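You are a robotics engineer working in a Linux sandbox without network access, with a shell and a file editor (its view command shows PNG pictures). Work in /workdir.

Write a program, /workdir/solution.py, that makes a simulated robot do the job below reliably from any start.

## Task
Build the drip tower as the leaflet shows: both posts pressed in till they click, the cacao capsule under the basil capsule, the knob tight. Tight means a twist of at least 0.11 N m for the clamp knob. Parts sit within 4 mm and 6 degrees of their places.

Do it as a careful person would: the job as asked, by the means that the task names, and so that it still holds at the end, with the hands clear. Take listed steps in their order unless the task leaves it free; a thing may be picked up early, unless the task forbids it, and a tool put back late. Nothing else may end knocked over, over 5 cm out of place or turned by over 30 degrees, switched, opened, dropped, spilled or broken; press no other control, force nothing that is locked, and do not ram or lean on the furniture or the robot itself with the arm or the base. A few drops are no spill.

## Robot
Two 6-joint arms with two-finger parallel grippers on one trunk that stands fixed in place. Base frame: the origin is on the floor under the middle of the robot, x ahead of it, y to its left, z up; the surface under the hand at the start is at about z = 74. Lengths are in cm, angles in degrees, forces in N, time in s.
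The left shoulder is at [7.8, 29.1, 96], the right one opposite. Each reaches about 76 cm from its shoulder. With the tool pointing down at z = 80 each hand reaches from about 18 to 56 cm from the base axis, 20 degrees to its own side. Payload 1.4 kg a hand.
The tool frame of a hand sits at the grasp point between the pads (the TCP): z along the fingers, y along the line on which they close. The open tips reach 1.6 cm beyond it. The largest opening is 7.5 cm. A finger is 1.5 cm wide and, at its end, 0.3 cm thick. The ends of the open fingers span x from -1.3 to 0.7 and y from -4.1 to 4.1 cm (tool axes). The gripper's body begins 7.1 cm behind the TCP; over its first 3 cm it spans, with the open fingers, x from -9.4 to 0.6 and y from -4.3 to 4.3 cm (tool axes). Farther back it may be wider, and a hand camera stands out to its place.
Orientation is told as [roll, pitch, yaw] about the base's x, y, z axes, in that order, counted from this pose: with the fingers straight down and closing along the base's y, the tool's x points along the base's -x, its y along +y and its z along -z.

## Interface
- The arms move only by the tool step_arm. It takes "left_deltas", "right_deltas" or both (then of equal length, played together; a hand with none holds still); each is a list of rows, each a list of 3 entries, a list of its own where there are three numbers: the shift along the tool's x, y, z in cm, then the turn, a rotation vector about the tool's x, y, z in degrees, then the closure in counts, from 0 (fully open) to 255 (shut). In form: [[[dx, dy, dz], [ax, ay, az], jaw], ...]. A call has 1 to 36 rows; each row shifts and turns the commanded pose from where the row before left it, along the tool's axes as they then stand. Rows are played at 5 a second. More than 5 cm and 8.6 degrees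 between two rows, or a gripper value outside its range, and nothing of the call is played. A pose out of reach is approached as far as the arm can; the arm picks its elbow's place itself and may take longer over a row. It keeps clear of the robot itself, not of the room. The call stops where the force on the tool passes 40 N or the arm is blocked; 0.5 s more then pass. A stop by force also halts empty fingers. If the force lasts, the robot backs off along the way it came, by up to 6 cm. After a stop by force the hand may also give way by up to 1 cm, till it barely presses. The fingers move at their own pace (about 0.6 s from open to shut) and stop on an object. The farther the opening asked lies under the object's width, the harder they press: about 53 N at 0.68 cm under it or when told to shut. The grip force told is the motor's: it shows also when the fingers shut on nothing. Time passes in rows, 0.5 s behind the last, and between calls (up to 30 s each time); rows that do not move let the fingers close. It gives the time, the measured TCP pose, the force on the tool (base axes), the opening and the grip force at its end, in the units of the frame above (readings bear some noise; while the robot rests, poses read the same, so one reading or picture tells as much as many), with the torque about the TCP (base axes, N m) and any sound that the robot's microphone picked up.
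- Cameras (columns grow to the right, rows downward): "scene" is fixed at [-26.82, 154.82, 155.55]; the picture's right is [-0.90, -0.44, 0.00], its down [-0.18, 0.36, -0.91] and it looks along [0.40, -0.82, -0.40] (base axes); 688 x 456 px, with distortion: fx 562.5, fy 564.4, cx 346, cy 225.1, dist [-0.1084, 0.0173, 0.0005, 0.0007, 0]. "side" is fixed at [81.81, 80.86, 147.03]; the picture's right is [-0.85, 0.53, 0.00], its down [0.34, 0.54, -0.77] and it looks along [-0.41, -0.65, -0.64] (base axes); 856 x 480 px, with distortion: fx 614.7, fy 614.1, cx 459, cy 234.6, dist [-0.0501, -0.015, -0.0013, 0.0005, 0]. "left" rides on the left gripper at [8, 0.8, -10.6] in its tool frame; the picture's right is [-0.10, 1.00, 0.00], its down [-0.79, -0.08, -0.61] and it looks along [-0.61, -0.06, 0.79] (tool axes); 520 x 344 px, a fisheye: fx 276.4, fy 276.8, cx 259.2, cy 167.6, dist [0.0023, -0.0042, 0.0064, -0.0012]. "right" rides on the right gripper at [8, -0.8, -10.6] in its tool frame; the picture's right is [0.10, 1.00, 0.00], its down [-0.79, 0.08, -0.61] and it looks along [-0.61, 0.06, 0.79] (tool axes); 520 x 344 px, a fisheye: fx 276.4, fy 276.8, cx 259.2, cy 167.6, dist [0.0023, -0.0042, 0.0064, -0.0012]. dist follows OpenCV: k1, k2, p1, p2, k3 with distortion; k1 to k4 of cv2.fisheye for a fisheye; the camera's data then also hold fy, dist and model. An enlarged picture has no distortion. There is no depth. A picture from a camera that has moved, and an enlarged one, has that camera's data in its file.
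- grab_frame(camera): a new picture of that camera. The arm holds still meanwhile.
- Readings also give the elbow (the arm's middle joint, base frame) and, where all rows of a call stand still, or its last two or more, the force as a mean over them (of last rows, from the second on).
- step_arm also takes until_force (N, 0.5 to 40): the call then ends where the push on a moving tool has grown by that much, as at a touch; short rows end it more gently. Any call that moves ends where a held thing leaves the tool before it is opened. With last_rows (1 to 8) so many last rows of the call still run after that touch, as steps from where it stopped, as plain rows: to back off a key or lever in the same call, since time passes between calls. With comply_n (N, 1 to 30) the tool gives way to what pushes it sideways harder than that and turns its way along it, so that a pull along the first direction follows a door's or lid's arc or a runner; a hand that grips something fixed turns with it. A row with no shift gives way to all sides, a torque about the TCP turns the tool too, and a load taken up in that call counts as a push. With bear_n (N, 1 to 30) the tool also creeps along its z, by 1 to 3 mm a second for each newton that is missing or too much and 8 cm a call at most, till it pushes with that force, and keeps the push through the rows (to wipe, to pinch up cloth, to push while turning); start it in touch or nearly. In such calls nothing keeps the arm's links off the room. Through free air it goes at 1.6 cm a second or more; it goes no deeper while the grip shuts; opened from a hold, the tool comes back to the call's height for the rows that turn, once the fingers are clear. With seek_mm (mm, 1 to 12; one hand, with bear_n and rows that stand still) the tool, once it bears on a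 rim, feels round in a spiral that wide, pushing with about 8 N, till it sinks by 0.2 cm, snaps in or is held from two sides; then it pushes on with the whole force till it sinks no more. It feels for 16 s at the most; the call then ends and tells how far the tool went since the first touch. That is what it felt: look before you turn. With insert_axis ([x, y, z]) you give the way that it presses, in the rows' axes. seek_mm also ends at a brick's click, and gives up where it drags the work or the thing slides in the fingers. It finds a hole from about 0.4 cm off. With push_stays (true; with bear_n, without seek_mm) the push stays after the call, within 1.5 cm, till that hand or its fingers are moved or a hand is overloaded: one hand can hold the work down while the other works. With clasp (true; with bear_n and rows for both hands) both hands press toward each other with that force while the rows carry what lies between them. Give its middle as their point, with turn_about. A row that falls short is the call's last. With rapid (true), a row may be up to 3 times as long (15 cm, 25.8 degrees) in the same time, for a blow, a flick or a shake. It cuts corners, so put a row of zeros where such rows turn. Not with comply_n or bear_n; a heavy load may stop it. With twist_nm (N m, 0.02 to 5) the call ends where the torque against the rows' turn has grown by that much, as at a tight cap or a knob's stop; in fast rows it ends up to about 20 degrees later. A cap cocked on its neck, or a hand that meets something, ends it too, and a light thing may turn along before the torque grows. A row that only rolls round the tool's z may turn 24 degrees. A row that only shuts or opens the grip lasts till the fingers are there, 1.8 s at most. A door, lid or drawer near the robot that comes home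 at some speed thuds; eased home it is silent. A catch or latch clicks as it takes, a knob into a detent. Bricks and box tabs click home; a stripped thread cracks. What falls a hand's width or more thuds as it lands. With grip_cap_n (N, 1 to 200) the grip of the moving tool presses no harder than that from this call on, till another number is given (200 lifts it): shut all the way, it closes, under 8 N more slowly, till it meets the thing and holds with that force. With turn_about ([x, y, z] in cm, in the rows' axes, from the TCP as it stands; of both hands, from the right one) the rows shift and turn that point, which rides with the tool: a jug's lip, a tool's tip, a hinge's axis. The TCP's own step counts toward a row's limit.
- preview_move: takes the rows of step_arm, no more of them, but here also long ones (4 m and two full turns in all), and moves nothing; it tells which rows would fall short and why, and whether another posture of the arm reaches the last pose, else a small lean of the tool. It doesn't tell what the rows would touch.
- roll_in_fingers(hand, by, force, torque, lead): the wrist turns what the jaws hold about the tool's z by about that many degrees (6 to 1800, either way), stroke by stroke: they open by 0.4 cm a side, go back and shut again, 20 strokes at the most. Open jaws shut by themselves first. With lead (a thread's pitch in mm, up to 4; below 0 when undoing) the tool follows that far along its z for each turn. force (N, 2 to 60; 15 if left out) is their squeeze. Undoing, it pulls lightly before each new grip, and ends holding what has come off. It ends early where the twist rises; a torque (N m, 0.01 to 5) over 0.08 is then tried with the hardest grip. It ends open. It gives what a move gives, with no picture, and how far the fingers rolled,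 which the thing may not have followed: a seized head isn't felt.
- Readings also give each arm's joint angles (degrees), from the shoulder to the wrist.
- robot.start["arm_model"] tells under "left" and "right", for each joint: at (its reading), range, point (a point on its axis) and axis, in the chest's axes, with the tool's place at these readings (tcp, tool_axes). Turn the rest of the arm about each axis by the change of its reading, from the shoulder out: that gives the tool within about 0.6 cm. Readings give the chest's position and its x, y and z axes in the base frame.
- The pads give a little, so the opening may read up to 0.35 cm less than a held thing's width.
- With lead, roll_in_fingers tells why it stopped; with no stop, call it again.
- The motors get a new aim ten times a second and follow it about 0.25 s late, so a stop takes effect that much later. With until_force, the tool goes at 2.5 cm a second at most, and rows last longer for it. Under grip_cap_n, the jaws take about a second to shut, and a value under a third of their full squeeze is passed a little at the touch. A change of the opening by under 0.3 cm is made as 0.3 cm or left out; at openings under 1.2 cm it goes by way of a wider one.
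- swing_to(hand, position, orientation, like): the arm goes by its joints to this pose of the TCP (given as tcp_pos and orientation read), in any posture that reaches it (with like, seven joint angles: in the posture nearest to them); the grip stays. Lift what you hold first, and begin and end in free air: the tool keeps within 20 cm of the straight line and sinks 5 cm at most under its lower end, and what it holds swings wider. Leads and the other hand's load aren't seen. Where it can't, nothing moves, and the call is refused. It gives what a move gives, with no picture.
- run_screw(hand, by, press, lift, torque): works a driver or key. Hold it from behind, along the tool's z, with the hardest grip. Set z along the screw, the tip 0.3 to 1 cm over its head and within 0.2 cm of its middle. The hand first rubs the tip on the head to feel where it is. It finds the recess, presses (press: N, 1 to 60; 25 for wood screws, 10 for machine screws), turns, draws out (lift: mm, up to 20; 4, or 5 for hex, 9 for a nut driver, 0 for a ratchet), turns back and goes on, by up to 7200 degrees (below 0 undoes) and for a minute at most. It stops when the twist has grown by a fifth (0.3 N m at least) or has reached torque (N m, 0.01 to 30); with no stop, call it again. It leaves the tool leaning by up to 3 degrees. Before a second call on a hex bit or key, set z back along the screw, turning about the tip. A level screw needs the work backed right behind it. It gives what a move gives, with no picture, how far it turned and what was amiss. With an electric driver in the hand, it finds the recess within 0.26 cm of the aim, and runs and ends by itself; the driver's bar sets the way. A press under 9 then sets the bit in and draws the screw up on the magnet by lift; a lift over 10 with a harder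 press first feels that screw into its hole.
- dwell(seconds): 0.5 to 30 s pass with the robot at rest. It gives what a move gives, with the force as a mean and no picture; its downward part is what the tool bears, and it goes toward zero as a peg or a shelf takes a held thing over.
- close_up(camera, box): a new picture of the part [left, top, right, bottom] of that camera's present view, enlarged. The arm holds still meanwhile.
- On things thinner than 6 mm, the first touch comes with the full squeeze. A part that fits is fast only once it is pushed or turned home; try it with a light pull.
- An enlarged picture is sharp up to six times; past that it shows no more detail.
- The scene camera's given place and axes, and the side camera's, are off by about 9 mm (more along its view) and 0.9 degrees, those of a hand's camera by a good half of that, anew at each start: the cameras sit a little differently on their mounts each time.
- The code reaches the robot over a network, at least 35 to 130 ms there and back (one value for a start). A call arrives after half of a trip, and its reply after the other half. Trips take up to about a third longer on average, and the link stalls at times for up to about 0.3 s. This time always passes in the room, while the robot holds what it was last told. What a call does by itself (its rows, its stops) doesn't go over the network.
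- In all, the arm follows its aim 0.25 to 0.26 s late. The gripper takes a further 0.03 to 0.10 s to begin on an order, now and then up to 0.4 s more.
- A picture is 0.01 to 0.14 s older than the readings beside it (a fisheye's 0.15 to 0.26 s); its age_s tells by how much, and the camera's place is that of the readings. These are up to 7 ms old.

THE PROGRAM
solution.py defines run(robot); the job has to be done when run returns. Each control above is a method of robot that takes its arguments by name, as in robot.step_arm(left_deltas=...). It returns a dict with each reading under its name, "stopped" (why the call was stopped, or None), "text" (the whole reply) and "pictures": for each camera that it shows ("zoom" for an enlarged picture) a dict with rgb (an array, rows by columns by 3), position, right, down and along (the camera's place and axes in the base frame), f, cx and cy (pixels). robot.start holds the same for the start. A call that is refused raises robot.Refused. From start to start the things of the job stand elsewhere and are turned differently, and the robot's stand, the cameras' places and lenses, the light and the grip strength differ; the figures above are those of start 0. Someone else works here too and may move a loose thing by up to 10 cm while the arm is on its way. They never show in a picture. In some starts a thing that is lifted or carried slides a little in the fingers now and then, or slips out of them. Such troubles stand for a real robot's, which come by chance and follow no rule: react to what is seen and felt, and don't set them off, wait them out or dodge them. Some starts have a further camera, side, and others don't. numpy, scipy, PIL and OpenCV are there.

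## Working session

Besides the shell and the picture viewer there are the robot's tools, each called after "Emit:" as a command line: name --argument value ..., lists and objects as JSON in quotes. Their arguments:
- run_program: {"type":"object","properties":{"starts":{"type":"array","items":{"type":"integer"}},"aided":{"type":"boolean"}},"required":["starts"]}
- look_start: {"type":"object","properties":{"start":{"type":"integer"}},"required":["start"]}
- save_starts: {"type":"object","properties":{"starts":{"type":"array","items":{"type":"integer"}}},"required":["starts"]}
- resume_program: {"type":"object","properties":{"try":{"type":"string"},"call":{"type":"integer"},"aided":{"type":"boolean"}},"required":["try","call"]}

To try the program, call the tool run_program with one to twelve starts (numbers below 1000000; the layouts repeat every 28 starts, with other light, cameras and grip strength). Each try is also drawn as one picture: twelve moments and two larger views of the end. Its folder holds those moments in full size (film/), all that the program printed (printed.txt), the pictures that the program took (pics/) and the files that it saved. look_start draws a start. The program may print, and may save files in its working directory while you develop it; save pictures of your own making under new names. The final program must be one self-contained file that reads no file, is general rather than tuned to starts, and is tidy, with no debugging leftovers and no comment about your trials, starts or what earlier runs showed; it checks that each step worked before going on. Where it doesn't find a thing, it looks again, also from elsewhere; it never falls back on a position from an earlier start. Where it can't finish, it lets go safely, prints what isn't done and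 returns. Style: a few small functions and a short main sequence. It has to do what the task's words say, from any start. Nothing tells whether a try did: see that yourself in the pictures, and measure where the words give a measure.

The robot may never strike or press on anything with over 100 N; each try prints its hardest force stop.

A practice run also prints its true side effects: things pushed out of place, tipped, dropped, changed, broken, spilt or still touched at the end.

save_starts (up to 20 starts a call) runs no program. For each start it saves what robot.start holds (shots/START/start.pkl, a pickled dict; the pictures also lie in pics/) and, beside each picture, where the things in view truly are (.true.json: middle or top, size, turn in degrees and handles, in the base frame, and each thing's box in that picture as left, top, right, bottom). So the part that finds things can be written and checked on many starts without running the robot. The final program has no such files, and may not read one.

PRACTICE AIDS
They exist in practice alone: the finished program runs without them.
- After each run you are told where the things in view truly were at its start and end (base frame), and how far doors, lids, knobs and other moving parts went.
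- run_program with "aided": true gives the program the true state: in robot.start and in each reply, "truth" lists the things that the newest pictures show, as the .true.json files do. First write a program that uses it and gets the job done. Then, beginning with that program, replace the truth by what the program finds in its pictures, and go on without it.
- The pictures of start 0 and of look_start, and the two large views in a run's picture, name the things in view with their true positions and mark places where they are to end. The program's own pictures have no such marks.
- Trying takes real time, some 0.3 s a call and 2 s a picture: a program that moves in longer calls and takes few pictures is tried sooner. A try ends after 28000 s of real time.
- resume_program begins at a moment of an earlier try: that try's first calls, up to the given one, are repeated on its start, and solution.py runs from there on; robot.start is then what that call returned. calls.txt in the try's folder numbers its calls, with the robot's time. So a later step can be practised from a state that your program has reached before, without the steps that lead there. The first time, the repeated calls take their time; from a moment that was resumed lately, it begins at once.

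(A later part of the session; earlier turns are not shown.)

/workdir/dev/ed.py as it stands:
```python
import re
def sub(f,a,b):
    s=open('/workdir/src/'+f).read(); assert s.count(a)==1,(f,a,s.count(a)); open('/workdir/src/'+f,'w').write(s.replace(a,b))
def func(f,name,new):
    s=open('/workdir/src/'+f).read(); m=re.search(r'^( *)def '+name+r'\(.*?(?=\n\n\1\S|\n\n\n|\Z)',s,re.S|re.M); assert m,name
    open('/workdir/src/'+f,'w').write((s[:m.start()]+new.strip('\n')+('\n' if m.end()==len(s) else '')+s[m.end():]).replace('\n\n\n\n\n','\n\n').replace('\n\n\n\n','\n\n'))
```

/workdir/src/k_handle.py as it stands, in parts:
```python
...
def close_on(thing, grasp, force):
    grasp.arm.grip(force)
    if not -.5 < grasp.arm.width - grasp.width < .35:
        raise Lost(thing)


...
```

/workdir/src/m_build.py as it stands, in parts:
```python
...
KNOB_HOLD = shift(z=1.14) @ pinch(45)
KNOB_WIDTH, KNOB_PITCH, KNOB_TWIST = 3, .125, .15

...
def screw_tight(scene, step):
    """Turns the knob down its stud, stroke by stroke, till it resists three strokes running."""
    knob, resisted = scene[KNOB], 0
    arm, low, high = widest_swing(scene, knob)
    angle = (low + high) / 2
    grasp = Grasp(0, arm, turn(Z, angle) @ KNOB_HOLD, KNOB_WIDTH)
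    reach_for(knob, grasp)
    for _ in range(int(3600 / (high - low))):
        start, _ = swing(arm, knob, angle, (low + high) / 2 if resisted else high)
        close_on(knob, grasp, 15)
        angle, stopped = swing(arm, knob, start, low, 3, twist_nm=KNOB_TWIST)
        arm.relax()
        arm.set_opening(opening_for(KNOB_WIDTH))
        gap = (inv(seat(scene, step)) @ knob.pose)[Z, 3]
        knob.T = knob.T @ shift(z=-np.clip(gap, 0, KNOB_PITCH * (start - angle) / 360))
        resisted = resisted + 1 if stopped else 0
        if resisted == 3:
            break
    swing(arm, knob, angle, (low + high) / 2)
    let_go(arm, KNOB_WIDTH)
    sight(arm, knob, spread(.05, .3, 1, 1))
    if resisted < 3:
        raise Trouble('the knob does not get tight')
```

```bash
cd /workdir; cat src/i_look.py src/j_grasp.py src/k_handle.py
```

```text
# ---------------------------------------------------------------- close looks

class Lost(Trouble):
    """A thing is not where it was seen last."""

    def __init__(self, thing):
        super().__init__(f'the {thing.name} is not where it was')
        self.thing = thing


def zoom(arm, point, radius):
    """A view enlarged to a ball round the point."""
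    seen = apply(inv(arm.camera), point)
    centre = arm.lens.pixels(seen)
    half = np.clip(1.15 * radius / norm(seen) * arm.lens.focal[0], 55, 170)
    centre = centre.clip(half + 1, arm.lens.size - half - 1)
    return arm.snap(np.r_[centre - half, centre + half])


def look(arm, point, radius, first=(), tries=0):
    """Corrects the estimate by a close look round the point, beginning with the things in first. Returns the fits."""
    scene, picture = arm.scene, zoom(arm, point, radius).picture
    near = [thing for thing in scene.known(first) if norm(thing.middle - point) < radius + thing.shape.bounds[1] + 3]
    for _ in range(2):
        fits = scene.watch(arm, picture, first, tries) | scene.watch(arm, picture, near)
        if mean_score(fits.values()) > SEEN:
            break
        scene.belief.loosen(arm.wobble, 4 * arm.WOBBLE)
    return fits


def is_seen(thing, fit):
    return fit.score > max(.64 * USUAL_SCORE.get(thing.name, .95), SEEN)


def viewpoint(arm, point, things, avoid=(), tilt=35, ranges=(9, 13, 19)):
    """A free pose from which the arm sees the things round the point, across the lines of sight in avoid."""
    scene = arm.scene
    azimuths, tilts, distances = (a.ravel() for a in np.meshgrid(np.arange(-150, 151, 10), np.arange(-5, 66, 10), ranges))
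    tools = shift(*point) @ pointing(azimuths, tilts) @ shift((distances - 9) / 2, 0, -distances)
    q, eyes = arm.joints_for(tools), apply(tools, arm.mount.T[None, :3, 3])[:, 0]
    sights = (point - eyes) / norm(point - eyes, axis=1, keepdims=True)
    costs = ((tilts - tilt) / 30) ** 2 + distances / 10 + norm((q - arm.q) * TRAVEL, axis=1) / 100
    costs += sum(3 * (sights @ line / norm(line)) ** 4 for line in avoid)
    usable = np.flatnonzero(joint_room(q) > 6)
    usable = usable[arm.room(q[usable], scene.obstacles(arm)) > 3]
    if not len(usable):
        raise Trouble(f'the {arm.name} arm finds no place to look from')
    usable = usable[np.argsort(costs[usable])[:40]]
    screens = [(shape, T, -.05) for shape, T in scene.obstacles(arm)]
    for thing in things:
        points = apply(thing.pose, thing.shape.points)
        points = points[np.argsort(norm(points - point, axis=1))[:50]]
        costs[usable] += [4 * hidden(points, eye, screens).mean() for eye in eyes[usable]]
    return tools[usable[np.argmin(costs[usable])]]


def nearest_arm(scene, point):
    return min(scene.arms, key=lambda arm: bool(arm.held) * 100 + norm(arm.root.T[:2, 3] - point[:2]))


def views_round(arm, thing, point, radius):
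    """Whole and enlarged views of the table round the point where a thing was, from three places."""
    views, sights, arm.opening = [], [], FULL_OPENING
    for _ in range(3):
        arm.travel(viewpoint(arm, point, [thing], sights, tilt=10, ranges=(15, 20, 26)))
        views += [arm.snap(), zoom(arm, point, radius)]
        sights.append(point - arm.camera[:3, 3])
    return views


def check_neighbours(scene, views):
    """Forgets the loose things that no longer show where the views should show them."""
    for thing in scene.known(scene.built):
        clear = [v for v in best_views(views, thing.shape, thing.pose, 3) if norm(v.camera[:3, 3] - thing.middle) < 40]
        fits = []
        for view in clear:
            with view:
                fits.append(scene.fit(view.arm, view.picture, thing))
        fits = [fit for fit in fits if fit.count > .3 * len(thing.shape.points)]
        if fits and not thing.holder and not any(is_seen(thing, fit) for fit in fits):
            thing.known = False


def search_views(scene, views, region):
    """Looks in a region of the views for all that is missing."""
    check_neighbours(scene, views)
    for rack, places in RACKED.items():
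        guesses = [(scene[name], scene[rack].pose @ T) for name, T in places.items() if not scene[name].known]
        accept_best(scene, views, guesses if scene[rack].known else [], .85)
    find(scene, views, [thing for thing in scene.things.values() if not thing.known], region)


def search(scene, thing):
    """Finds a thing again: round its last place first, then all over the table."""
    point = np.r_[thing.middle[:2], TABLE + 2]
    if point[X] > 15:
        arm = nearest_arm(scene, point)
        arm.other.park()
        with suppress(Trouble):
            search_views(scene, views_round(arm, thing, point, 12), (point[:2] - 15, point[:2] + 15))
    if not thing.known:
        search_views(scene, survey_all(scene, stray=1), WHOLE_TABLE)
    if not thing.known:
        raise Trouble(f'the {thing.name} cannot be found')


# ---------------------------------------------------------------- choosing grasps

def grip(z, width, x=0, azimuth=0, out=0):
    """How far down a part the fingertips go, and how wide it is there; its z stays in the hand's middle plane."""
    return shift(x, 0, z) @ turn(Z, azimuth) @ shift(y=out), width


def pinch(tilt):
    """The tool at a tilt, with the lowest point of its fingertips level with the origin."""
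    return shift(z=.37 * np.abs(np.cos(tilt * DEG)) + .7 * np.abs(np.sin(tilt * DEG))) @ pointing(0, tilt) @ inv(PAD)


def arm_grips(neck):
    return [grip(.2, 1.7, neck, azimuth) for azimuth in (0, 180)] + [grip(.3, 3.1, 0, azimuth) for azimuth in (90, -90)]


def ring_grips(radius):
    return [grip(.2, .73, ARM_REACH, azimuth, out) for azimuth in range(0, 360, 20) for out in (radius, -radius)
            if out * np.sin(azimuth * DEG) < 2]


GRIPS = {  # the squeeze and the grips
    FLASK: (25, [grip(2.1, 5.7), grip(5.5, 3.1)]), FUNNEL: (20, [grip(2, 4.9)]), GLASS: (25, [grip(4.85, 5.14)]),
    RESERVOIR: (25, [grip(4.55, 5.72), grip(5.55, 5.72)]), FILTER: (25, [grip(5.8, .5)]), CACAO: (15, [grip(.95, 4.28)]),
    BASIL: (15, [grip(.95, 4.28)]), SPREADER: (20, [grip(.75, 5.15)]), LID: (20, [grip(.75, 5.7)]),
    KNOB: (30, [grip(1.3, 3)]), NEEDLE: (20, [grip(6.8, 1.65)]), SMALL_ARM: (60, arm_grips(3.4)),
    LARGE_ARM: (60, arm_grips(3.2)), LONG_POST: (60, [grip(z, 2.7) for z in (6.4, 8.9, 11.4)]),
    SHORT_POST: (60, [grip(z, 2.7) for z in (5.4, 7.9)])}
ROUGH_GRIPS = {SMALL_ARM: ring_grips(3.1), LARGE_ARM: ring_grips(3.4)}  # good enough for a move on the table
TILTS = np.r_[-10:60:5, 60:121:10]
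STAND_OFF = 7
Grasp = namedtuple('Grasp', 'cost arm T width')  # T is the tool's pose in the part's frame


def alike(shape):
    """The turns that leave a shape as it is."""
    return turn(Z, np.arange(shape.symmetry) * 360 / shape.symmetry)


def opening_for(width):
    return min(max(width + 1.7, 2.6), FULL_OPENING)


def grasp_costs(arm, thing, P, grasps, width, rise, obstacles):
    """How awkward it is to take or leave the thing at P with each of the grasps; inf where it can't be done.

    Once the thing is in the hand, less room is asked for.
    """
    tools, spare = P @ grasps, -.3 if thing.holder else .15
    q = arm.joints_for(np.array([tools, tools @ shift(z=-3), tools @ shift(z=-STAND_OFF), shift(z=rise) @ tools]))
    room, costs = joint_room(q).min(0), np.full(grasps.shape[:-2], np.inf)
    usable = room > (.5 if thing.holder else 4)
    if usable.any():
        q = q[:, usable]
        balls = arm.balls(q, opening_for(width))
        gaps = clearance(balls, obstacles, False).min(0)
        if not thing.holder:
            gaps = np.minimum(gaps, 2 * clearance(balls[:3], [(thing.shape, P)], False).min(0))
        over_table = balls[0, ..., Z] - balls[0, ..., 3] - TABLE - .7 * (balls[0, ..., 3] > 0)
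        free = (gaps > spare) & (over_table.min(-1) > spare - .1)
        costs[usable] = np.where(free, .5 / np.maximum(gaps, .1) + 12 / room[usable] + ((q[0, :, 4] - 90) / 50) ** 2
                                 + (q[0, :, 5] / 100) ** 2 + ((180 - lean(tools[usable]) - 15) / 35) ** 2, np.inf)
    return costs


def rise_from(scene, thing, P):
    """How far the thing has to be lifted from P to come free."""
    heights = np.arange(2, 13)
    free = clearance(carry(shift(z=heights) @ P, as_balls(thing.shape.skin)), scene.furniture([thing])) > 1
    return heights[free.argmax()]


def ways_to_take(scene, thing, grips, obstacles, P=None):
    """The best grasp for each arm, grip and tilt by which the thing can be taken.

    Those that hide it from the camera, or were tried before, rank lower.
    """
    P = thing.pose if P is None else P
    ways, rise = [], rise_from(scene, thing, P)
    tilts = TILTS if lean(P) < 20 else np.r_[TILTS, -TILTS[TILTS > 10]]
    for arm, (place, width) in itertools.product(scene.arms, grips):
        grasps = alike(thing.shape) @ place @ pinch(tilts[:, None])
        costs = grasp_costs(arm, thing, P, grasps, width, rise, obstacles)
        eyes = (P @ grasps @ shift(z=-2.5) @ arm.mount.T)[costs < np.inf, :3, 3]
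        costs[costs < np.inf] += 1.5 * hidden(eyes, apply(P, thing.shape.bounds[0]), [(*entry, 0) for entry in obstacles])
        for T in scene.tried:
            costs += 3 * (norm((P @ grasps - T) * [1, 1, 1, .2], axis=(2, 3)) < .6)
        ways += [Grasp(row.min(), arm, T[row.argmin()], width) for row, T in zip(costs, grasps) if row.min() < np.inf]
    return sorted(ways, key=lambda way: way.cost)


def plan_transfer(scene, thing, ways, P, rise):
    """Of the ways to take the thing, the best one by which it can also be left at P, coming from rise above."""
    best, obstacles = Grasp(np.inf, None, None, 0), scene.furniture([thing])
    for way in ways:
        if way.cost < best.cost:
            cost = way.cost + grasp_costs(way.arm, thing, P, alike(thing.shape) @ way.T, way.width, rise, obstacles).min()
            best = min(best, way._replace(cost=cost), key=lambda plan: plan.cost)
    return best if best.arm else None


def best_turn(arm, thing, P, rise):
    """Of the turns that leave the held thing as it is, the one that suits the hand best at P."""
    turns = alike(thing.shape)
    costs = grasp_costs(arm, thing, P, turns @ inv(thing.T), arm.width, rise, arm.scene.furniture())
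    if not np.isfinite(costs).any():
        raise Trouble(f'the {thing.name} cannot be set down as it is held')
    return turns[costs.argmin()]


def rest_places(scene, thing, keep_out):
    """Poses on free parts of the table, best first: near, roomy, upright, and turned the way the tower needs."""
    spots = shift(*np.mgrid[34:53:3, -44:47:3].reshape(2, -1), TABLE)
    ways = [(abs(yaw) / 15, turn(Z, 180 + yaw)) for yaw in (range(-135, 136, 15) if thing.shape.symmetry == 1 else [0])]
    if thing.holder:
        ways += [(30, pointing(azimuth, 10) @ thing.T) for azimuth in (-40, 0, 40)]
    elif lean(thing.pose) > 10:
        level = turn(Z, -np.degrees(np.arctan2(thing.pose[Y, Z], thing.pose[X, Z]))) @ thing.pose
        ways += [(6 + abs(yaw) / 15, turn(Z, yaw) @ level) for yaw in range(-90, 91, 30)]
    places = []
    for cost, way in ways:
        poses = spots @ shift(*-apply(way, thing.shape.bounds[0])[:2], -apply(way, thing.shape.skin)[:, Z].min()) @ way
        balls = carry(poses, np.c_[thing.shape.skin, np.full(len(thing.shape.skin), 2)])
        gaps = 2 + clearance(balls, scene.furniture([thing]) + keep_out, False)
        radii = np.min([norm(spots[:, :2, 3] - arm.root.T[:2, 3], axis=1) for arm in scene.arms], 0)
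        costs = cost + 12 / np.maximum(gaps, .1) + norm(spots[:, :3, 3] - thing.middle, axis=1) / 15 + np.abs(radii - 38) / 8
        costs += 20 * (balls[..., X].min(1) < 29)
        places += [(costs[i], poses[i]) for i in np.argsort(costs)[:25] if gaps[i] > 2]
    return [P for _, P in sorted(places, key=lambda place: place[0])]


# ---------------------------------------------------------------- taking and leaving a part

SLIP = spread(.15, .15, 2, 2)


def sight(arm, thing, sigma):
    """A close look at a thing that may have moved by about sigma, and a wider one if it is not there nor hidden."""
    for wider, tries in ((0, 0), (1, 24)):
        thing.shake(sigma * (1 + 3 * wider))
        fit = look(arm, thing.middle, thing.shape.bounds[1] + 1.5 + 2 * wider, [thing], tries)[thing]
        if is_seen(thing, fit) or fit.count < 10:
            return
    raise Lost(thing)


def reach_for(thing, grasp):
    """Brings the open fingers round the thing."""
    arm = grasp.arm
    arm.scene.tried.append(thing.pose @ grasp.T)
    arm.other.park()
    arm.opening = opening_for(grasp.width)
    arm.travel(thing.pose @ grasp.T @ shift(z=-STAND_OFF))
    sight(arm, thing, spread(.15, .02, .3, 2) if lean(thing.pose) < 4 else SLIP)
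    arm.aim(thing.pose @ grasp.T @ shift(z=-2.5), 1.5)
    sight(arm, thing, spread(.03, .01, .1, .3))
    arm.aim(thing.pose @ grasp.T @ shift(z=-.9), .6)
    arm.slide(thing.pose @ grasp.T, .4)


def close_on(thing, grasp, force):
    grasp.arm.grip(force)
    if not -.5 < grasp.arm.width - grasp.width < .35:
        raise Lost(thing)


def take(thing, grasp):
    """Picks the thing up and lifts it free."""
    arm = grasp.arm
    reach_for(thing, grasp)
    close_on(thing, grasp, GRIPS[thing.name][0])
    thing.origin, arm.scene.clicked = thing.pose, False
    thing.put(thing.pose, spread(.1, .05, 1, 1.5), like=thing, holder=arm)
    lift_free(arm)
    sight(arm, thing, SLIP / 2)


def lift_free(arm):
    arm.slide(shift(z=rise_from(arm.scene, arm.held, arm.held.pose)) @ arm.pose, .7)


def let_go(arm, width):
    """Opens the hand and draws it back."""
    arm.relax()
    if thing := arm.held:
        thing.put(thing.pose, spread(.06, .06, .7, .7), like=thing)
    arm.set_opening(opening_for(width))
    ways = arm.pose @ shift(z=-np.arange(0, STAND_OFF + 1))
    arm.slide(ways[np.minimum.accumulate(joint_room(arm.joints_for(ways)) > 1).sum() - 1])


def lower(arm, P, up, most, least=3):
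    """Lowers the held thing along up till it bears on P with the least force. Returns how far above P it stays.

    Where it sticks on the way, it is wiggled, and pressed with the most force at most.
    """
    thing, force, step = arm.held, 0, .4

    def height():
        return (thing.pose - P)[:3, 3] @ up
    while force <= most and height() > -.6 and (height() > .25 or force < least):
        before = height()
        arm.slide(shift(*(before - step) * up) @ P @ inv(thing.T), .3, arm.load(P[:3, 3], -force * up))
        if force > 2 and before - height() < step / 2:
            arm.wiggle(thing.pose[:3, 3], .3 + force / 30, 3 * (thing.shape.symmetry < 24))
        stuck = before - height() < step / 2
        force, step = (force + 1.5, .3) if stuck else (max(force - 1.5, 0), np.clip(height(), .3, min(step + .1, 1)))
    return height()


def put_down(arm, P):
    """Sets the held thing down at P."""
    thing, rise = arm.held, rise_from(arm.scene, arm.held, P)
    P = P @ best_turn(arm, thing, P, rise + 1)
    arm.travel(shift(z=rise + 1) @ P @ inv(thing.T))
    with suppress(Lost):
        sight(arm, thing, SLIP)
    arm.aim(shift(z=rise - 1.2) @ P @ inv(thing.T), .6)
    lower(arm, P, UP, 3)
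    let_go(arm, arm.width)
    sight(arm, thing, SLIP)


def put_back(arm):
    """Sets the held thing down where it came from, or else on a free place."""
    scene, thing = arm.scene, arm.held
    arm.relax()
    with suppress(Trouble):
        lift_free(arm)
    arm.other.park()
    for P in [thing.origin] + rest_places(scene, thing, []):
        if plan_transfer(scene, thing, [Grasp(0, arm, inv(thing.T), arm.width)], P, rise_from(scene, thing, P) + 1):
            return put_down(arm, P)
    raise Trouble(f'there is no place for the {thing.name}')


def clear_hands(scene):
    """After a move that has failed, gets both hands empty and clear."""
    for arm in scene.arms:
        arm.rest(1)
        if arm.held and arm.width < .25:
            scene.forget(arm.held)
        if arm.held:
            put_back(arm)
        elif not arm.opening or arm.room(arm.q, scene.furniture()) < 1:
            let_go(arm, arm.width)


def set_aside(scene, thing, keep_out=()):
    """Moves a loose thing to a free and handy place on the table, or else a neighbour that is in the way."""
    grips = GRIPS[thing.name][1] + ROUGH_GRIPS.get(thing.name, [])
    ways = ways_to_take(scene, thing, grips, scene.furniture([thing]))
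    for P in rest_places(scene, thing, list(keep_out))[:200] if ways else ():
        if grasp := plan_transfer(scene, thing, ways, P, 3):
            take(thing, grasp)
            return put_down(grasp.arm, P)
    for other in sorted(scene.loose([thing]), key=lambda other: norm(other.middle - thing.middle))[:3]:
        if len(ways_to_take(scene, thing, grips, scene.furniture([thing, other]))) > len(ways):
            return set_aside(scene, other, [*keep_out, (Shape().solid(ring(9, -5), ring(9, 5)), shift(*thing.middle))])
    if apply(thing.pose, thing.shape.skin)[:, Z].max() > TABLE + 3.5:
        raise Trouble(f'the {thing.name} cannot be taken from where it is')
    pull_nearer(scene, thing, grips)
```

```bash
cd /workdir; cat src/l_base.py src/l_pull.py; cat dev/harness.py dev/build.py dev/cfg.json
```

```text
# ---------------------------------------------------------------- drawing the base into the reach of both arms

BASE_GOAL = np.array([39, -4, 180])
BASE_METRIC = np.array([1, 1, 9 * DEG])  # weighs x, y and yaw as friction does
BASE_WALL = 2.8                          # between the recess and a long side
BASE_HOLDS = np.array([shift(RECESS_X, y, 2.4 + .3 * np.sin(tilt * DEG)) @ pointing(azimuth, tilt) @ shift(-.4, 0, -1.45)
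                       for y in (4.4, -4.4) for azimuth in (0, 180) for tilt in range(0, 41, 5)])


def flat_pose(place):
    return shift(place[..., 0], place[..., 1], TABLE) @ turn(Z, place[..., 2])


def flat_place(thing):
    return np.r_[thing.pose[:2, 3], heading(thing.pose) % 360]


def base_gaps(places, thing):
    """How near the base comes to the thing at each of its places (x, y, yaw)."""
    points = apply(thing.pose, thing.shape.skin)
    local = apply(inv(flat_pose(places)), points[points[:, Z] < TABLE + 8][::2])
    return norm((np.abs(local[..., :2]) - [10, 5.8]).clip(0), axis=-1).min(-1)


def plan_drag(scene):
    """A way for the base (rows of x, y, yaw) that passes the racks, and the loose things that are in that way."""
    base, random = scene[BASE], np.random.default_rng(0)
    start = flat_place(base)
    offsets = random.uniform(-1, 1, (1500, 3)) * [2.5, 4, 12]
    goals = BASE_GOAL + offsets
    vias = start + (goals - start) * random.uniform(-.2, 1.2, (1500, 3)).clip(0, 1) + random.normal(0, 1, (1500, 3)) * [3, 5, 0]
    vias[:, 0] = vias[:, 0].clip(34, max(start[0], 45))
    ways = np.concatenate([np.linspace(start, vias, 10, False), np.linspace(vias, goals, 10)]).swapaxes(0, 1)
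    costs = norm(np.diff(ways, axis=1) * [1, 1, .2], axis=2).sum(1) / 25 + norm(offsets / [2.5, 4, 12], axis=1) / 2
    blocks = {}
    for thing in scene.known([base]):
        gaps = base_gaps(ways, thing)
        need = np.minimum(np.linspace(gaps[0, 0] - .3, gaps[0, 0] + 6, 20), np.r_[[2] * 19, 3])
        blocks[thing] = (gaps < need).any(1)
        costs += blocks[thing] * (100 if thing not in scene.loose() else 2 if thing.name == RESERVOIR else 1)
    best = costs.argmin()
    if costs[best] > 100:
        raise Trouble('there is no free way for the base')
    return ways[best], [thing for thing in blocks if blocks[thing][best]]


def fine(way):
    """The way in steps of at most 1 cm."""
    along = np.r_[0, norm(np.diff(way, axis=0) * BASE_METRIC, axis=1).cumsum()]
    return np.array([np.interp(np.linspace(0, along[-1], int(along[-1]) + 2), along, c) for c in way.T]).T


def plan_stroke(scene, way):
    """The arm, and its pose in the base's frame, that can follow most of the way; and for how many steps."""
    plans, tools = [], flat_pose(way)[:, None] @ BASE_HOLDS
    for arm in scene.arms:
        q = arm.joints_for(np.concatenate([tools[:1] @ shift(z=-5), tools]))
        usable = np.minimum.accumulate(joint_room(q) > 10)
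        usable[usable] = clearance(arm.balls(q[usable], 4.5), scene.furniture([scene[BASE]])) > 1
        counts = np.minimum.accumulate(usable).sum(0) - 1
        worth = np.minimum(counts, 25) / (1 + ((170 - lean(BASE_HOLDS)) / 25) ** 2 + 10 / joint_room(q[1]).clip(1))
        worth *= counts >= min(4, len(way))
        plans.append((worth.max(), arm, BASE_HOLDS[worth.argmax()], counts[worth.argmax()]))
    worth, *plan = max(plans, key=lambda plan: plan[0])
    return plan if worth > 0 else None


def draw_along(arm, base, way):
    """Draws the held base along the way, a centimetre at a time, with no more force than it takes."""
    force = 6
    for _ in range(len(way) + 12):
        place = flat_place(base)
        move = way[min(norm((way - place) * BASE_METRIC, axis=1).argmin() + 3, len(way) - 1)] - place
        length = norm(move * BASE_METRIC)
        if length < 1 or force > 26 or abs(arm.width - BASE_WALL) > .6:
            return
        x, y, torque = force * move / length * BASE_METRIC ** 2 / [1, 1, DEG]
        load = arm.load(base.middle, (x, y, 0), (0, 0, torque)) + arm.load(arm.pose[:3, 3], (0, 0, -3 - .15 * force))
        arm.push(flat_pose(place + move / length) @ inv(base.T), load)
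        force += np.clip(2.5 - 2.5 * norm((flat_place(base) - place) * BASE_METRIC), -2, 2)


def drag(arm, base, hold, way):
    """Pinches the base by the wall of its recess and draws it along the way."""
    arm.other.park()
    arm.opening = opening_for(BASE_WALL)
    arm.travel(base.pose @ hold @ shift(z=-5))
    sight(arm, base, spread(.15, 0, 0, 1))
    arm.aim(shift(z=1.2) @ base.pose @ hold)
    arm.push(shift(z=-.2) @ base.pose @ hold, arm.load(arm.pose[:3, 3], (0, 0, -4)), .3)
    arm.grip(60)
    base.put(base.pose, spread(.1, 0, 0, 1), like=base, holder=arm)
    with suppress(Trouble):
        draw_along(arm, base, way)
    arm.relax()
    base.put(flat_pose(flat_place(base)), spread(.7, 0, 0, 5))
    let_go(arm, BASE_WALL)
    sight(arm, base, spread(.3, 0, 0, 2))


def base_is_near(scene):
    return (np.abs(flat_place(scene[BASE]) - BASE_GOAL) < [4, 6, 17]).all()


def bring_base_nearer(scene):
    """One move toward having the base in place: a thing out of its way, or a stroke."""
    way, blockers = plan_drag(scene)
    if blockers:
        swept = [(SHAPES[BASE], T) for T in flat_pose(way[::-2])]
        return set_aside(scene, min(blockers, key=lambda thing: thing.middle[X]), swept)
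    way = fine(way)
    if plan := plan_stroke(scene, way):
        arm, hold, count = plan
        drag(arm, scene[BASE], hold, way[:count])
    else:
        pull_nearer(scene, scene[BASE], [])


# ---------------------------------------------------------------- pulling a flat thing nearer with the shut fingertips

TIP_CORNERS = corners(1.4, .56, 1.47)
HOLLOWS = {BASE: (RECESS_X, 2.4, 1.5), SMALL_ARM: (ARM_REACH, .3, 1), LARGE_ARM: (ARM_REACH, .3, 1.2)}  # x, z and play


def fingertip(T):
    """The lowest point of the shut fingertips."""
    points = apply(T, TIP_CORNERS)
    weights = np.exp(-(points[..., Z:] - points[..., Z:].min(-2, keepdims=True)) / .05)
    return (points * weights).sum(-2) / weights.sum(-2)


def touches():
    """Tool poses, also rolled ones, with the shut fingertips resting on the origin."""
    azimuths, tilts, rolls = (a.ravel() for a in np.mgrid[-90:91:10, 10:71:5, -100:101:25])
    tools = pointing(azimuths, tilts) @ turn(Z, rolls)
    return shift(*-fingertip(tools).T) @ tools


def catches(thing, direction):
    """Where the fingertips can catch the thing: each point, the way from there to the touch, and the longest stroke."""
    if thing.name in HOLLOWS and lean(thing.pose) < 10:
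        x, z, play = HOLLOWS[thing.name]
        return [(apply(thing.pose, np.array([x, 0, z])) + play * direction, 0, 6)]
    skin = apply(thing.pose, thing.shape.skin)
    edge = np.r_[thing.middle[:2], TABLE + .6] - ((thing.middle - skin) @ direction).max() * direction
    hole = np.r_[thing.middle[:2], skin[:, Z].max()] - .3 * direction
    return [(edge - gap * direction, gap, 6) for gap in (1, 2.3)] + [(hole, 0, 2)]


def plan_pull(scene, thing, move):
    """How the fingertips can make most of the move: its worth, the arm, the tool's pose and the stroke."""
    direction, plans = move / norm(move), []
    for arm, (point, gap, longest) in itertools.product(scene.arms, catches(thing, direction)):
        starts = shift(*point) @ touches()
        tools = shift(*np.outer(direction, np.arange(round(min(norm(move), longest)) + 1)))[:, None] @ starts
        q = arm.joints_for(np.concatenate([tools[:1] @ shift(z=-5), shift(z=1.2) @ tools[:1], tools]))
        usable = np.minimum.accumulate(joint_room(q) > 3)
        if gap and usable[2].any():
            usable[2, usable[2]] = clearance(arm.balls(q[2, usable[2]], 0), [(thing.shape, thing.pose)], False) > .1
        if usable[4].any():
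            balls = arm.balls(q[usable], 0)
            over_table = (balls[..., Z] - balls[..., 3] - TABLE - .8 * (balls[..., 3] > 0)).min(-1)
            usable[usable] = (clearance(balls, scene.furniture([thing]), False) > .8) & (over_table > 0)
            lengths = np.minimum.accumulate(usable).sum(0) - 3
            worth = lengths * (lengths > 1) / (1 + ((180 - lean(starts)) / 50) ** 2 + 4 / joint_room(q[2]).clip(1))
            plans.append((worth.max(), arm, starts[worth.argmax()], (lengths[worth.argmax()] + gap) * direction))
    return max(plans, key=lambda plan: plan[0], default=[0])


def pull(thing, arm, T, move):
    """Lays the fingertips into or behind the thing and draws them by move, with no more force than it takes."""
    offset, direction, force, gone = T[:3, 3] - thing.middle, move / norm(move), 0, 0
    arm.other.park()
    arm.opening = 0
    arm.travel(T @ shift(z=-5))
    sight(arm, thing, spread(.15, .02, .3, 1))
    T = pose(T[:3, :3], thing.middle + offset)
    start, press = fingertip(T), 3 * (fingertip(T)[Z] > TABLE + .9)
    arm.aim(shift(z=1.2) @ T)
    arm.push(T, arm.load(start, (0, 0, -press)), .3)
    for _ in range(24):
        load = arm.load(fingertip(arm.pose), force * direction - [0, 0, press + .3 * force])
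        steady = arm.push(shift(*min(gone + 1, norm(move)) * direction) @ T, load, 1.5)
        before, made = gone, fingertip(arm.pose) - start
        gone = max(made @ direction, gone)
        force = max(force + np.clip(2.5 - 3 * (gone - before), -2, 2), 0)
        if gone > norm(move) - .5 or force > 32 or abs(made[Z]) > (.9 if steady else 2):
            break
    arm.relax()
    arm.slide(shift(z=2) @ arm.pose)
    arm.opening = FULL_OPENING
    arm.slide(arm.pose @ shift(z=-5))
    thing.T = shift(*.7 * gone * direction) @ thing.T
    sight(arm, thing, spread(.3 + gone / 6, 0, 0, 2 + gone))


def pull_nearer(scene, thing, grips):
    """Slides a flat thing toward where it can be taken."""
    obstacles, options = scene.furniture([thing]), []
    for azimuth in np.radians(range(90, 271, 15)):
        moves = np.outer(np.arange(13), [np.cos(azimuth), np.sin(azimuth), 0])
        poses = shift(*moves.T) @ thing.pose
        gaps = clearance(carry(poses, as_balls(thing.shape.skin)), obstacles, False)
        for length in range(3, np.minimum.accumulate(gaps >= min(gaps[0], 1.2)).sum(), 3):
            ways = ways_to_take(scene, thing, grips, obstacles, poses[length])
            distance = min(norm((poses[length] - arm.root.T)[:2, 3]) for arm in scene.arms)
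            options.append((min([12] + [way.cost for way in ways]) + length / 6 + distance / 4, moves[length]))
    for _, move in sorted(options, key=lambda option: option[0]):
        worth, *plan = plan_pull(scene, thing, move)
        if worth > 0:
            return pull(thing, *plan)
    raise Trouble(f'the {thing.name} is out of reach')
"""dev: runs the src program with a trace and checkpoints"""
import os; os.environ['OMP_NUM_THREADS']=os.environ['OPENBLAS_NUM_THREADS']='1'
import resource,sys,glob,pickle,time,traceback,json,shutil,re,numpy as np
import lib,rec
np.set_printoptions(precision=2,suppress=True,linewidth=220,legacy='1.25')
CFG=json.load(open('/workdir/dev/cfg.json'))
def save(sc,path):
    R=sc.arms[0].robot
    for a in sc.arms: a.robot=None
    pickle.dump(sc,open(path,'wb'))
    for a in sc.arms: a.robot=R
def restore(m,path,robot):
    sc=pickle.load(open(path,'rb'))
    for a in sc.arms: a.robot=robot
    for t in sc.things.values(): t.shape=m.SHAPES[t.name]; t.__dict__.setdefault('origin',None)
    for a in sc.arms: a.__dict__.setdefault('sent',m.links(a.side,a.command)[6])
    for k,v in dict(tried=[],clicked=False,lost=None).items(): sc.__dict__.setdefault(k,v)
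    return sc
def instrument(m,robot,S,out,checkpoints=True):
    def say(*a): print(f"{robot.n+S['n0']:4d}",' '*S['depth'],*a,file=out,flush=True); S['t']=robot.last.get('t',S['t'])
    m.say=say
    def short(x):
        if isinstance(x,(m.Thing,m.Arm,m.Step)): return x.name
        if isinstance(x,m.Grasp): return f'{x.arm.name} tilt{180-m.lean(x.T):.0f} cost{x.cost:.1f}'
        if isinstance(x,float): return f'{x:.2f}'
        return ''
    def trace(owner,name,after=None,before=None,quiet=False):
        if not hasattr(owner,name): return
        f=getattr(owner,name)
        def w(*a,**k):
            if before: before(*a)
            if not quiet: say(name,*filter(None,map(short,a)))
            S['depth']+=1
            try: r=f(*a,**k)
            except m.Trouble as e:
                if not getattr(e,'told',0): say('!!',type(e).__name__,e); e.told=1
                raise
            finally: S['depth']-=1
            try:
                if after: after(r,*a,**(k if name=='slide' else {}))
            except Exception as e: say('trace error',name,repr(e))
            return r
        setattr(owner,name,w)
    def ck(sc,*a):
        if not any(x.held for x in sc.arms) and S['depth']==0:
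            if 't' not in robot.last: sc.arms[0].rest(.5)
            if checkpoints: save(sc,f"ck_{robot.n+S['n0']}_{robot.last['t']:.1f}.pkl")
    def true(th):
        t=robot.truth.get(th.name)
        return f"true {t['centre']} yaw{t['yaw']} tilt{t['tilt']} z{t['foot_top_z']}" if t and CFG.get('truth') else ''
    def on_look(r,arm,p,rad,first=(),tries=0): say(' look',arm.name,*[f'{t.name.split()[-1][:4]}:{f.score:.2f}/{f.count}' for t,f in r.items() if f.count>=10 or t in first])
    def on_play(r,arm,*a):
        r=robot.last; extra=[l for l in r['text'].split('\n') if not re.match(r'(t:|left|right|chest|stops so far)',l)]
        if extra: say(' TEXT',extra)
    def on_slide(r,arm,T,step=1,load=0):
        r=robot.last
        if np.any(load): say(' push',m.between(arm.pose,T)*[1,1,1,57,57,57],'F',r[arm.name+'_wrist_force'],'w',arm.width,f'z {arm.pose[2,3]:.2f}',(f'foot {arm.held.pose[:3,3]} lean {m.lean(arm.held.pose):.1f}' if arm.held else ''))
    def on_seated(r,sc,st,*a):
        th=sc[st.name]; d=m.inv(m.seat(sc,st))@th.pose; say(' seated',th.name,r,d[:3,3],f'lean {m.lean(d):.1f} yaw {m.heading(d):.1f} z {th.pose[2,3]:.2f}',true(th))
    def on_learn(r,sc,*a): say('missing',[t.name for t in sc.things.values() if not t.known],'leaning',[(t.name,round(m.lean(t.T))) for t in sc.known() if m.lean(t.T)>4])
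    trace(m,'advance',before=ck)
    for n in('search','set_aside','put_down','put_back','clear_hands','insert','let_go','line_up','pull_nearer','survey_all'): trace(m,n)
    for n in('press_home','screw_tight'): trace(m,n,after=on_seated)
    trace(m,'swing',after=lambda r,a,k,s,e,*x:x and say(f' swing {s:.0f}->{r[0]:.0f} {r[1]}',m.between(k.pose@m.turn(2,r[0]),a.pose@m.inv(m.KNOB_HOLD))*[1,1,1,57,57,57],robot.last[a.name+'_moment'],true(k)),quiet=True)
    trace(m,'search_views',after=on_learn,quiet=True)
    trace(m,'take',after=lambda r,th,g:say(' held',f'w {g.arm.width} f {g.arm.squeeze}',m.between(m.inv(g.T),th.T)*[1,1,1,57,57,57]))
    trace(m,'drag',after=lambda r,a,b,h,w:say(' base',b.pose[:2,3],f'{m.heading(b.pose):.0f}','wanted',w[-1],true(b)))
    trace(m,'lower',after=lambda r,a,P,*x:say(f' lowered to {r:.2f}',(a.held.pose-P)[:2,3],true(a.held)),quiet=True)
    trace(m.Arm,'wiggle',after=lambda r,a,*x:say(f' wiggle -> z {a.pose[2,3]:.2f}',a.held.pose[:3,3]),quiet=True)
    trace(m.Arm,'drop_to',before=lambda a,T,tip:S.update(d=m.apply(T,tip)-m.apply(a.pose,tip),k=robot.n),after=lambda r,a,T,tip:say(' drop',S['d'],'x',robot.n-S['k'],'->',m.apply(T,tip)-m.apply(a.pose,tip)),quiet=True)
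    trace(m,'look',after=on_look,quiet=True); trace(m,'shows_at_seat',after=on_seated,quiet=True); trace(m,'learn_scene',after=on_learn,quiet=True)
    looks=open(S.get('looks','looks.pkl'),'wb')
    def on_watch(r,sc,arm,p,things,tries=0):
        if p is S.get('snap'):
            back=m.inv(arm.camera); pickle.dump(dict(n=robot.n+S['n0'],i=robot.n,arm=arm.name,poses={t.name:back@t.pose for t in sc.known()},held={t.name for t in sc.known() if t.holder},
                arms=[(a is arm,a.width,back@a.pose,back@a.frames(a.q)[1:4]) for a in sc.arms],fits={t.name:(f.score,f.count) for t,f in r.items()}),looks); looks.flush()
    trace(m.Arm,'snap',after=lambda r,*a:S.update(snap=r.picture),quiet=True); trace(m,'look',after=lambda r,arm,*a:on_watch(r,arm.scene,arm,S['snap'],0),quiet=True)
    trace(m.Arm,'play',after=on_play,quiet=True); trace(m.Arm,'slide',after=on_slide,quiet=True)
def begin(m,robot,S):
    if not robot.start['t']:
        sc=m.Scene(); [m.Arm(robot,sc,n) for n in('left','right')]; return sc
    dt=lambda f:abs(float(f.split('_')[-1][:-4])-robot.start['t'])
    for f in sorted([f for f in sorted(glob.glob("/workdir/runs/*/ck_*.pkl"),reverse=True) if dt(f)<10],key=lambda f:round(dt(f))):
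        sc=restore(m,f,robot); q=[a.q for a in sc.arms]
        for a in sc.arms: a.read(robot.start)
        if np.abs(np.subtract(q,[a.q for a in sc.arms])).max()<1: S['n0']=int(os.path.basename(f).split('_')[1]); return sc
    raise SystemExit('no checkpoint')
def job(m,sc):
    try:
        if not sc[m.BASE].known: m.explore(sc)
        m.build(sc)
    finally: m.withdraw(sc)
def run(robot):
    shutil.copytree('/workdir/src','src',dirs_exist_ok=True); m=lib.load(os.path.abspath('src')); robot=rec.Recorder(robot); S=dict(depth=0,n0=0,t=0); t0=time.time()
    sc=begin(m,robot,S); instrument(m,robot,S,open('log.txt','w'))
    if CFG.get('stop'): m.LEAFLET[:]=m.LEAFLET[:CFG['stop']]
    try:
        if CFG.get('extra'): exec(open('/workdir/dev/'+CFG['extra']).read(),{**m.__dict__,'sc':sc,'robot':robot,'m':m})
        else: job(m,sc)
        print('finished')
    except Exception as e: m.say(traceback.format_exc()); print('ended:',repr(e))
    print(len(sc.built),'built; calls',robot.n,f'wall {time.time()-t0:.0f} cpu {time.process_time():.0f} MB {resource.getrusage(0).ru_maxrss//1000}'); save(sc,'end.pkl')
"""build.py [final|dev]: writes /workdir/solution.py"""
import sys,glob
if sys.argv[1]=='final':
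    open('/workdir/solution.py','w').write(''.join(open(f).read() for f in sorted(glob.glob('/workdir/src/[a-z]_*.py'))))
else:
    open('/workdir/solution.py','w').write("import sys; sys.path.insert(0,'/workdir/dev')\nfrom harness import run\n")
{"truth":1}
```

```bash
cd /workdir/dev; export OMP_NUM_THREADS=1 OPENBLAS_NUM_THREADS=1
python - <<'E'
from ed import *
sub('m_build.py',"KNOB_WIDTH, KNOB_PITCH, KNOB_TWIST = 3, .125, .15","KNOB_WIDTH, KNOB_PITCH, KNOB_SQUEEZE, KNOB_TWIST = 3, .125, 40, .22")
sub('m_build.py',"close_on(knob, grasp, 15)","close_on(knob, grasp, KNOB_SQUEEZE)")
E
cat t6.py; ls /workdir/runs | tail -40; (time python t6.py 011_start5; time python t6.py 012_start14) > /tmp/a.txt 2>&1 & (time python t6.py 011_start13;  time python t6.py 011_start0) > /tmp/b.txt 2>&1; wait; cat /tmp/a.txt /tmp/b.txt
```

```text
from off import *
for run in sys.argv[1:]:
    sc,whole,enl,tr=load_views('../runs/'+run); t=time.time()
    J=m.judge; log=[]
    def jj(scene,views,thing,T):
        s=J(scene,views,thing,T); log.append((thing.name,s,T)); return s
    m.judge=jj
    learn_scene(sc,whole+enl); G=tpose(tr[BASE])@inv(sc[BASE].T); m.judge=J
    out=[]
    for n,th in sc.things.items():
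        if not th.known: out.append(n+':MISS'); continue
        L=[(s,norm(apply(T,th.shape.bounds[0])-th.middle)<1 and T[:3,2]@th.T[:3,2]>.9 and (th.shape.symmetry>1 or T[:3,0]@th.T[:3,0]>.9)) for k,s,T in log if k==n]
        if L: out.append(f"{n.split()[-1][:3]} {max([s for s,g in L if g]+[0])*100:.0f}/{max([s for s,g in L if not g]+[0])*100:.0f}")
        if n in RACKED: continue
        e=norm((apply(G,th.middle)-tr[n]['centre'])[:2])
        if e>.45 or tr[n]['tilt']>3 or lean(th.T)>3: out.append(f"[{n}:{e:.2f} lean {lean(th.T):.0f}/{tr[n]['tilt']}]")
    print(run,f'{time.time()-t:.0f}s',*out,round(review(sc,enl,sc.known()),3))
011_start0
011_start13
011_start19
011_start5
012_start0
012_start14
013_start1
013_start3
014_start1
015_start1
015_start4
016_start1
016_start4
017_start1
017_start4
018_start1
019_start1
020_start1
021_start12
021_start17
021_start2
021_start29
021_start32
021_start9
022_start10
022_start11
022_start13
022_start14
022_start19
022_start7
023_start28
023_start31
023_start33
023_start34
023_start35
023_start37
023_start38
023_start40
023_start47
024_start37
011_start5 71s fla 121/77 gla 96/0 res 105/80 [rum reservoir:0.27 lean 27/27] fil 101/0 cap 103/0 cap 103/0 spr 93/79 lid 98/90 kno 99/0 arm 99/79 arm 97/78 rac 97/0 rac 96/0 0.899

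real	1m17.258s
user	1m13.903s
sys	0m0.856s
012_start14 78s fla 104/0 gla 95/73 res 85/66 [rum reservoir:0.45 lean 16/27] fil 98/0 cap 102/0 [cacao capsule:0.45 lean 0/0] cap 102/0 drip spreader:MISS lid 92/75 kno 100/0 arm 98/0 arm 91/0 rac 93/0 rac 94/0 0.862

real	1m24.228s
user	1m22.242s
sys	0m0.658s
011_start13 78s fla 113/0 gla 92/0 res 98/0 [rum reservoir:0.10 lean 95/96] fil 99/0 cap 99/0 cap 102/0 spr 85/81 lid 101/76 kno 99/0 arm 95/0 arm 95/0 rac 94/0 rac 91/0 0.858

real	1m23.849s
user	1m20.291s
sys	0m0.924s
011_start0 73s fla 106/0 gla 99/0 res 86/67 fil 96/0 cap 101/0 cap 96/0 spr 86/76 lid 95/72 kno 98/0 arm 97/0 arm 95/0 rac 94/0 rac 87/0 0.857

real	1m18.412s
user	1m15.874s
sys	0m0.568s
```

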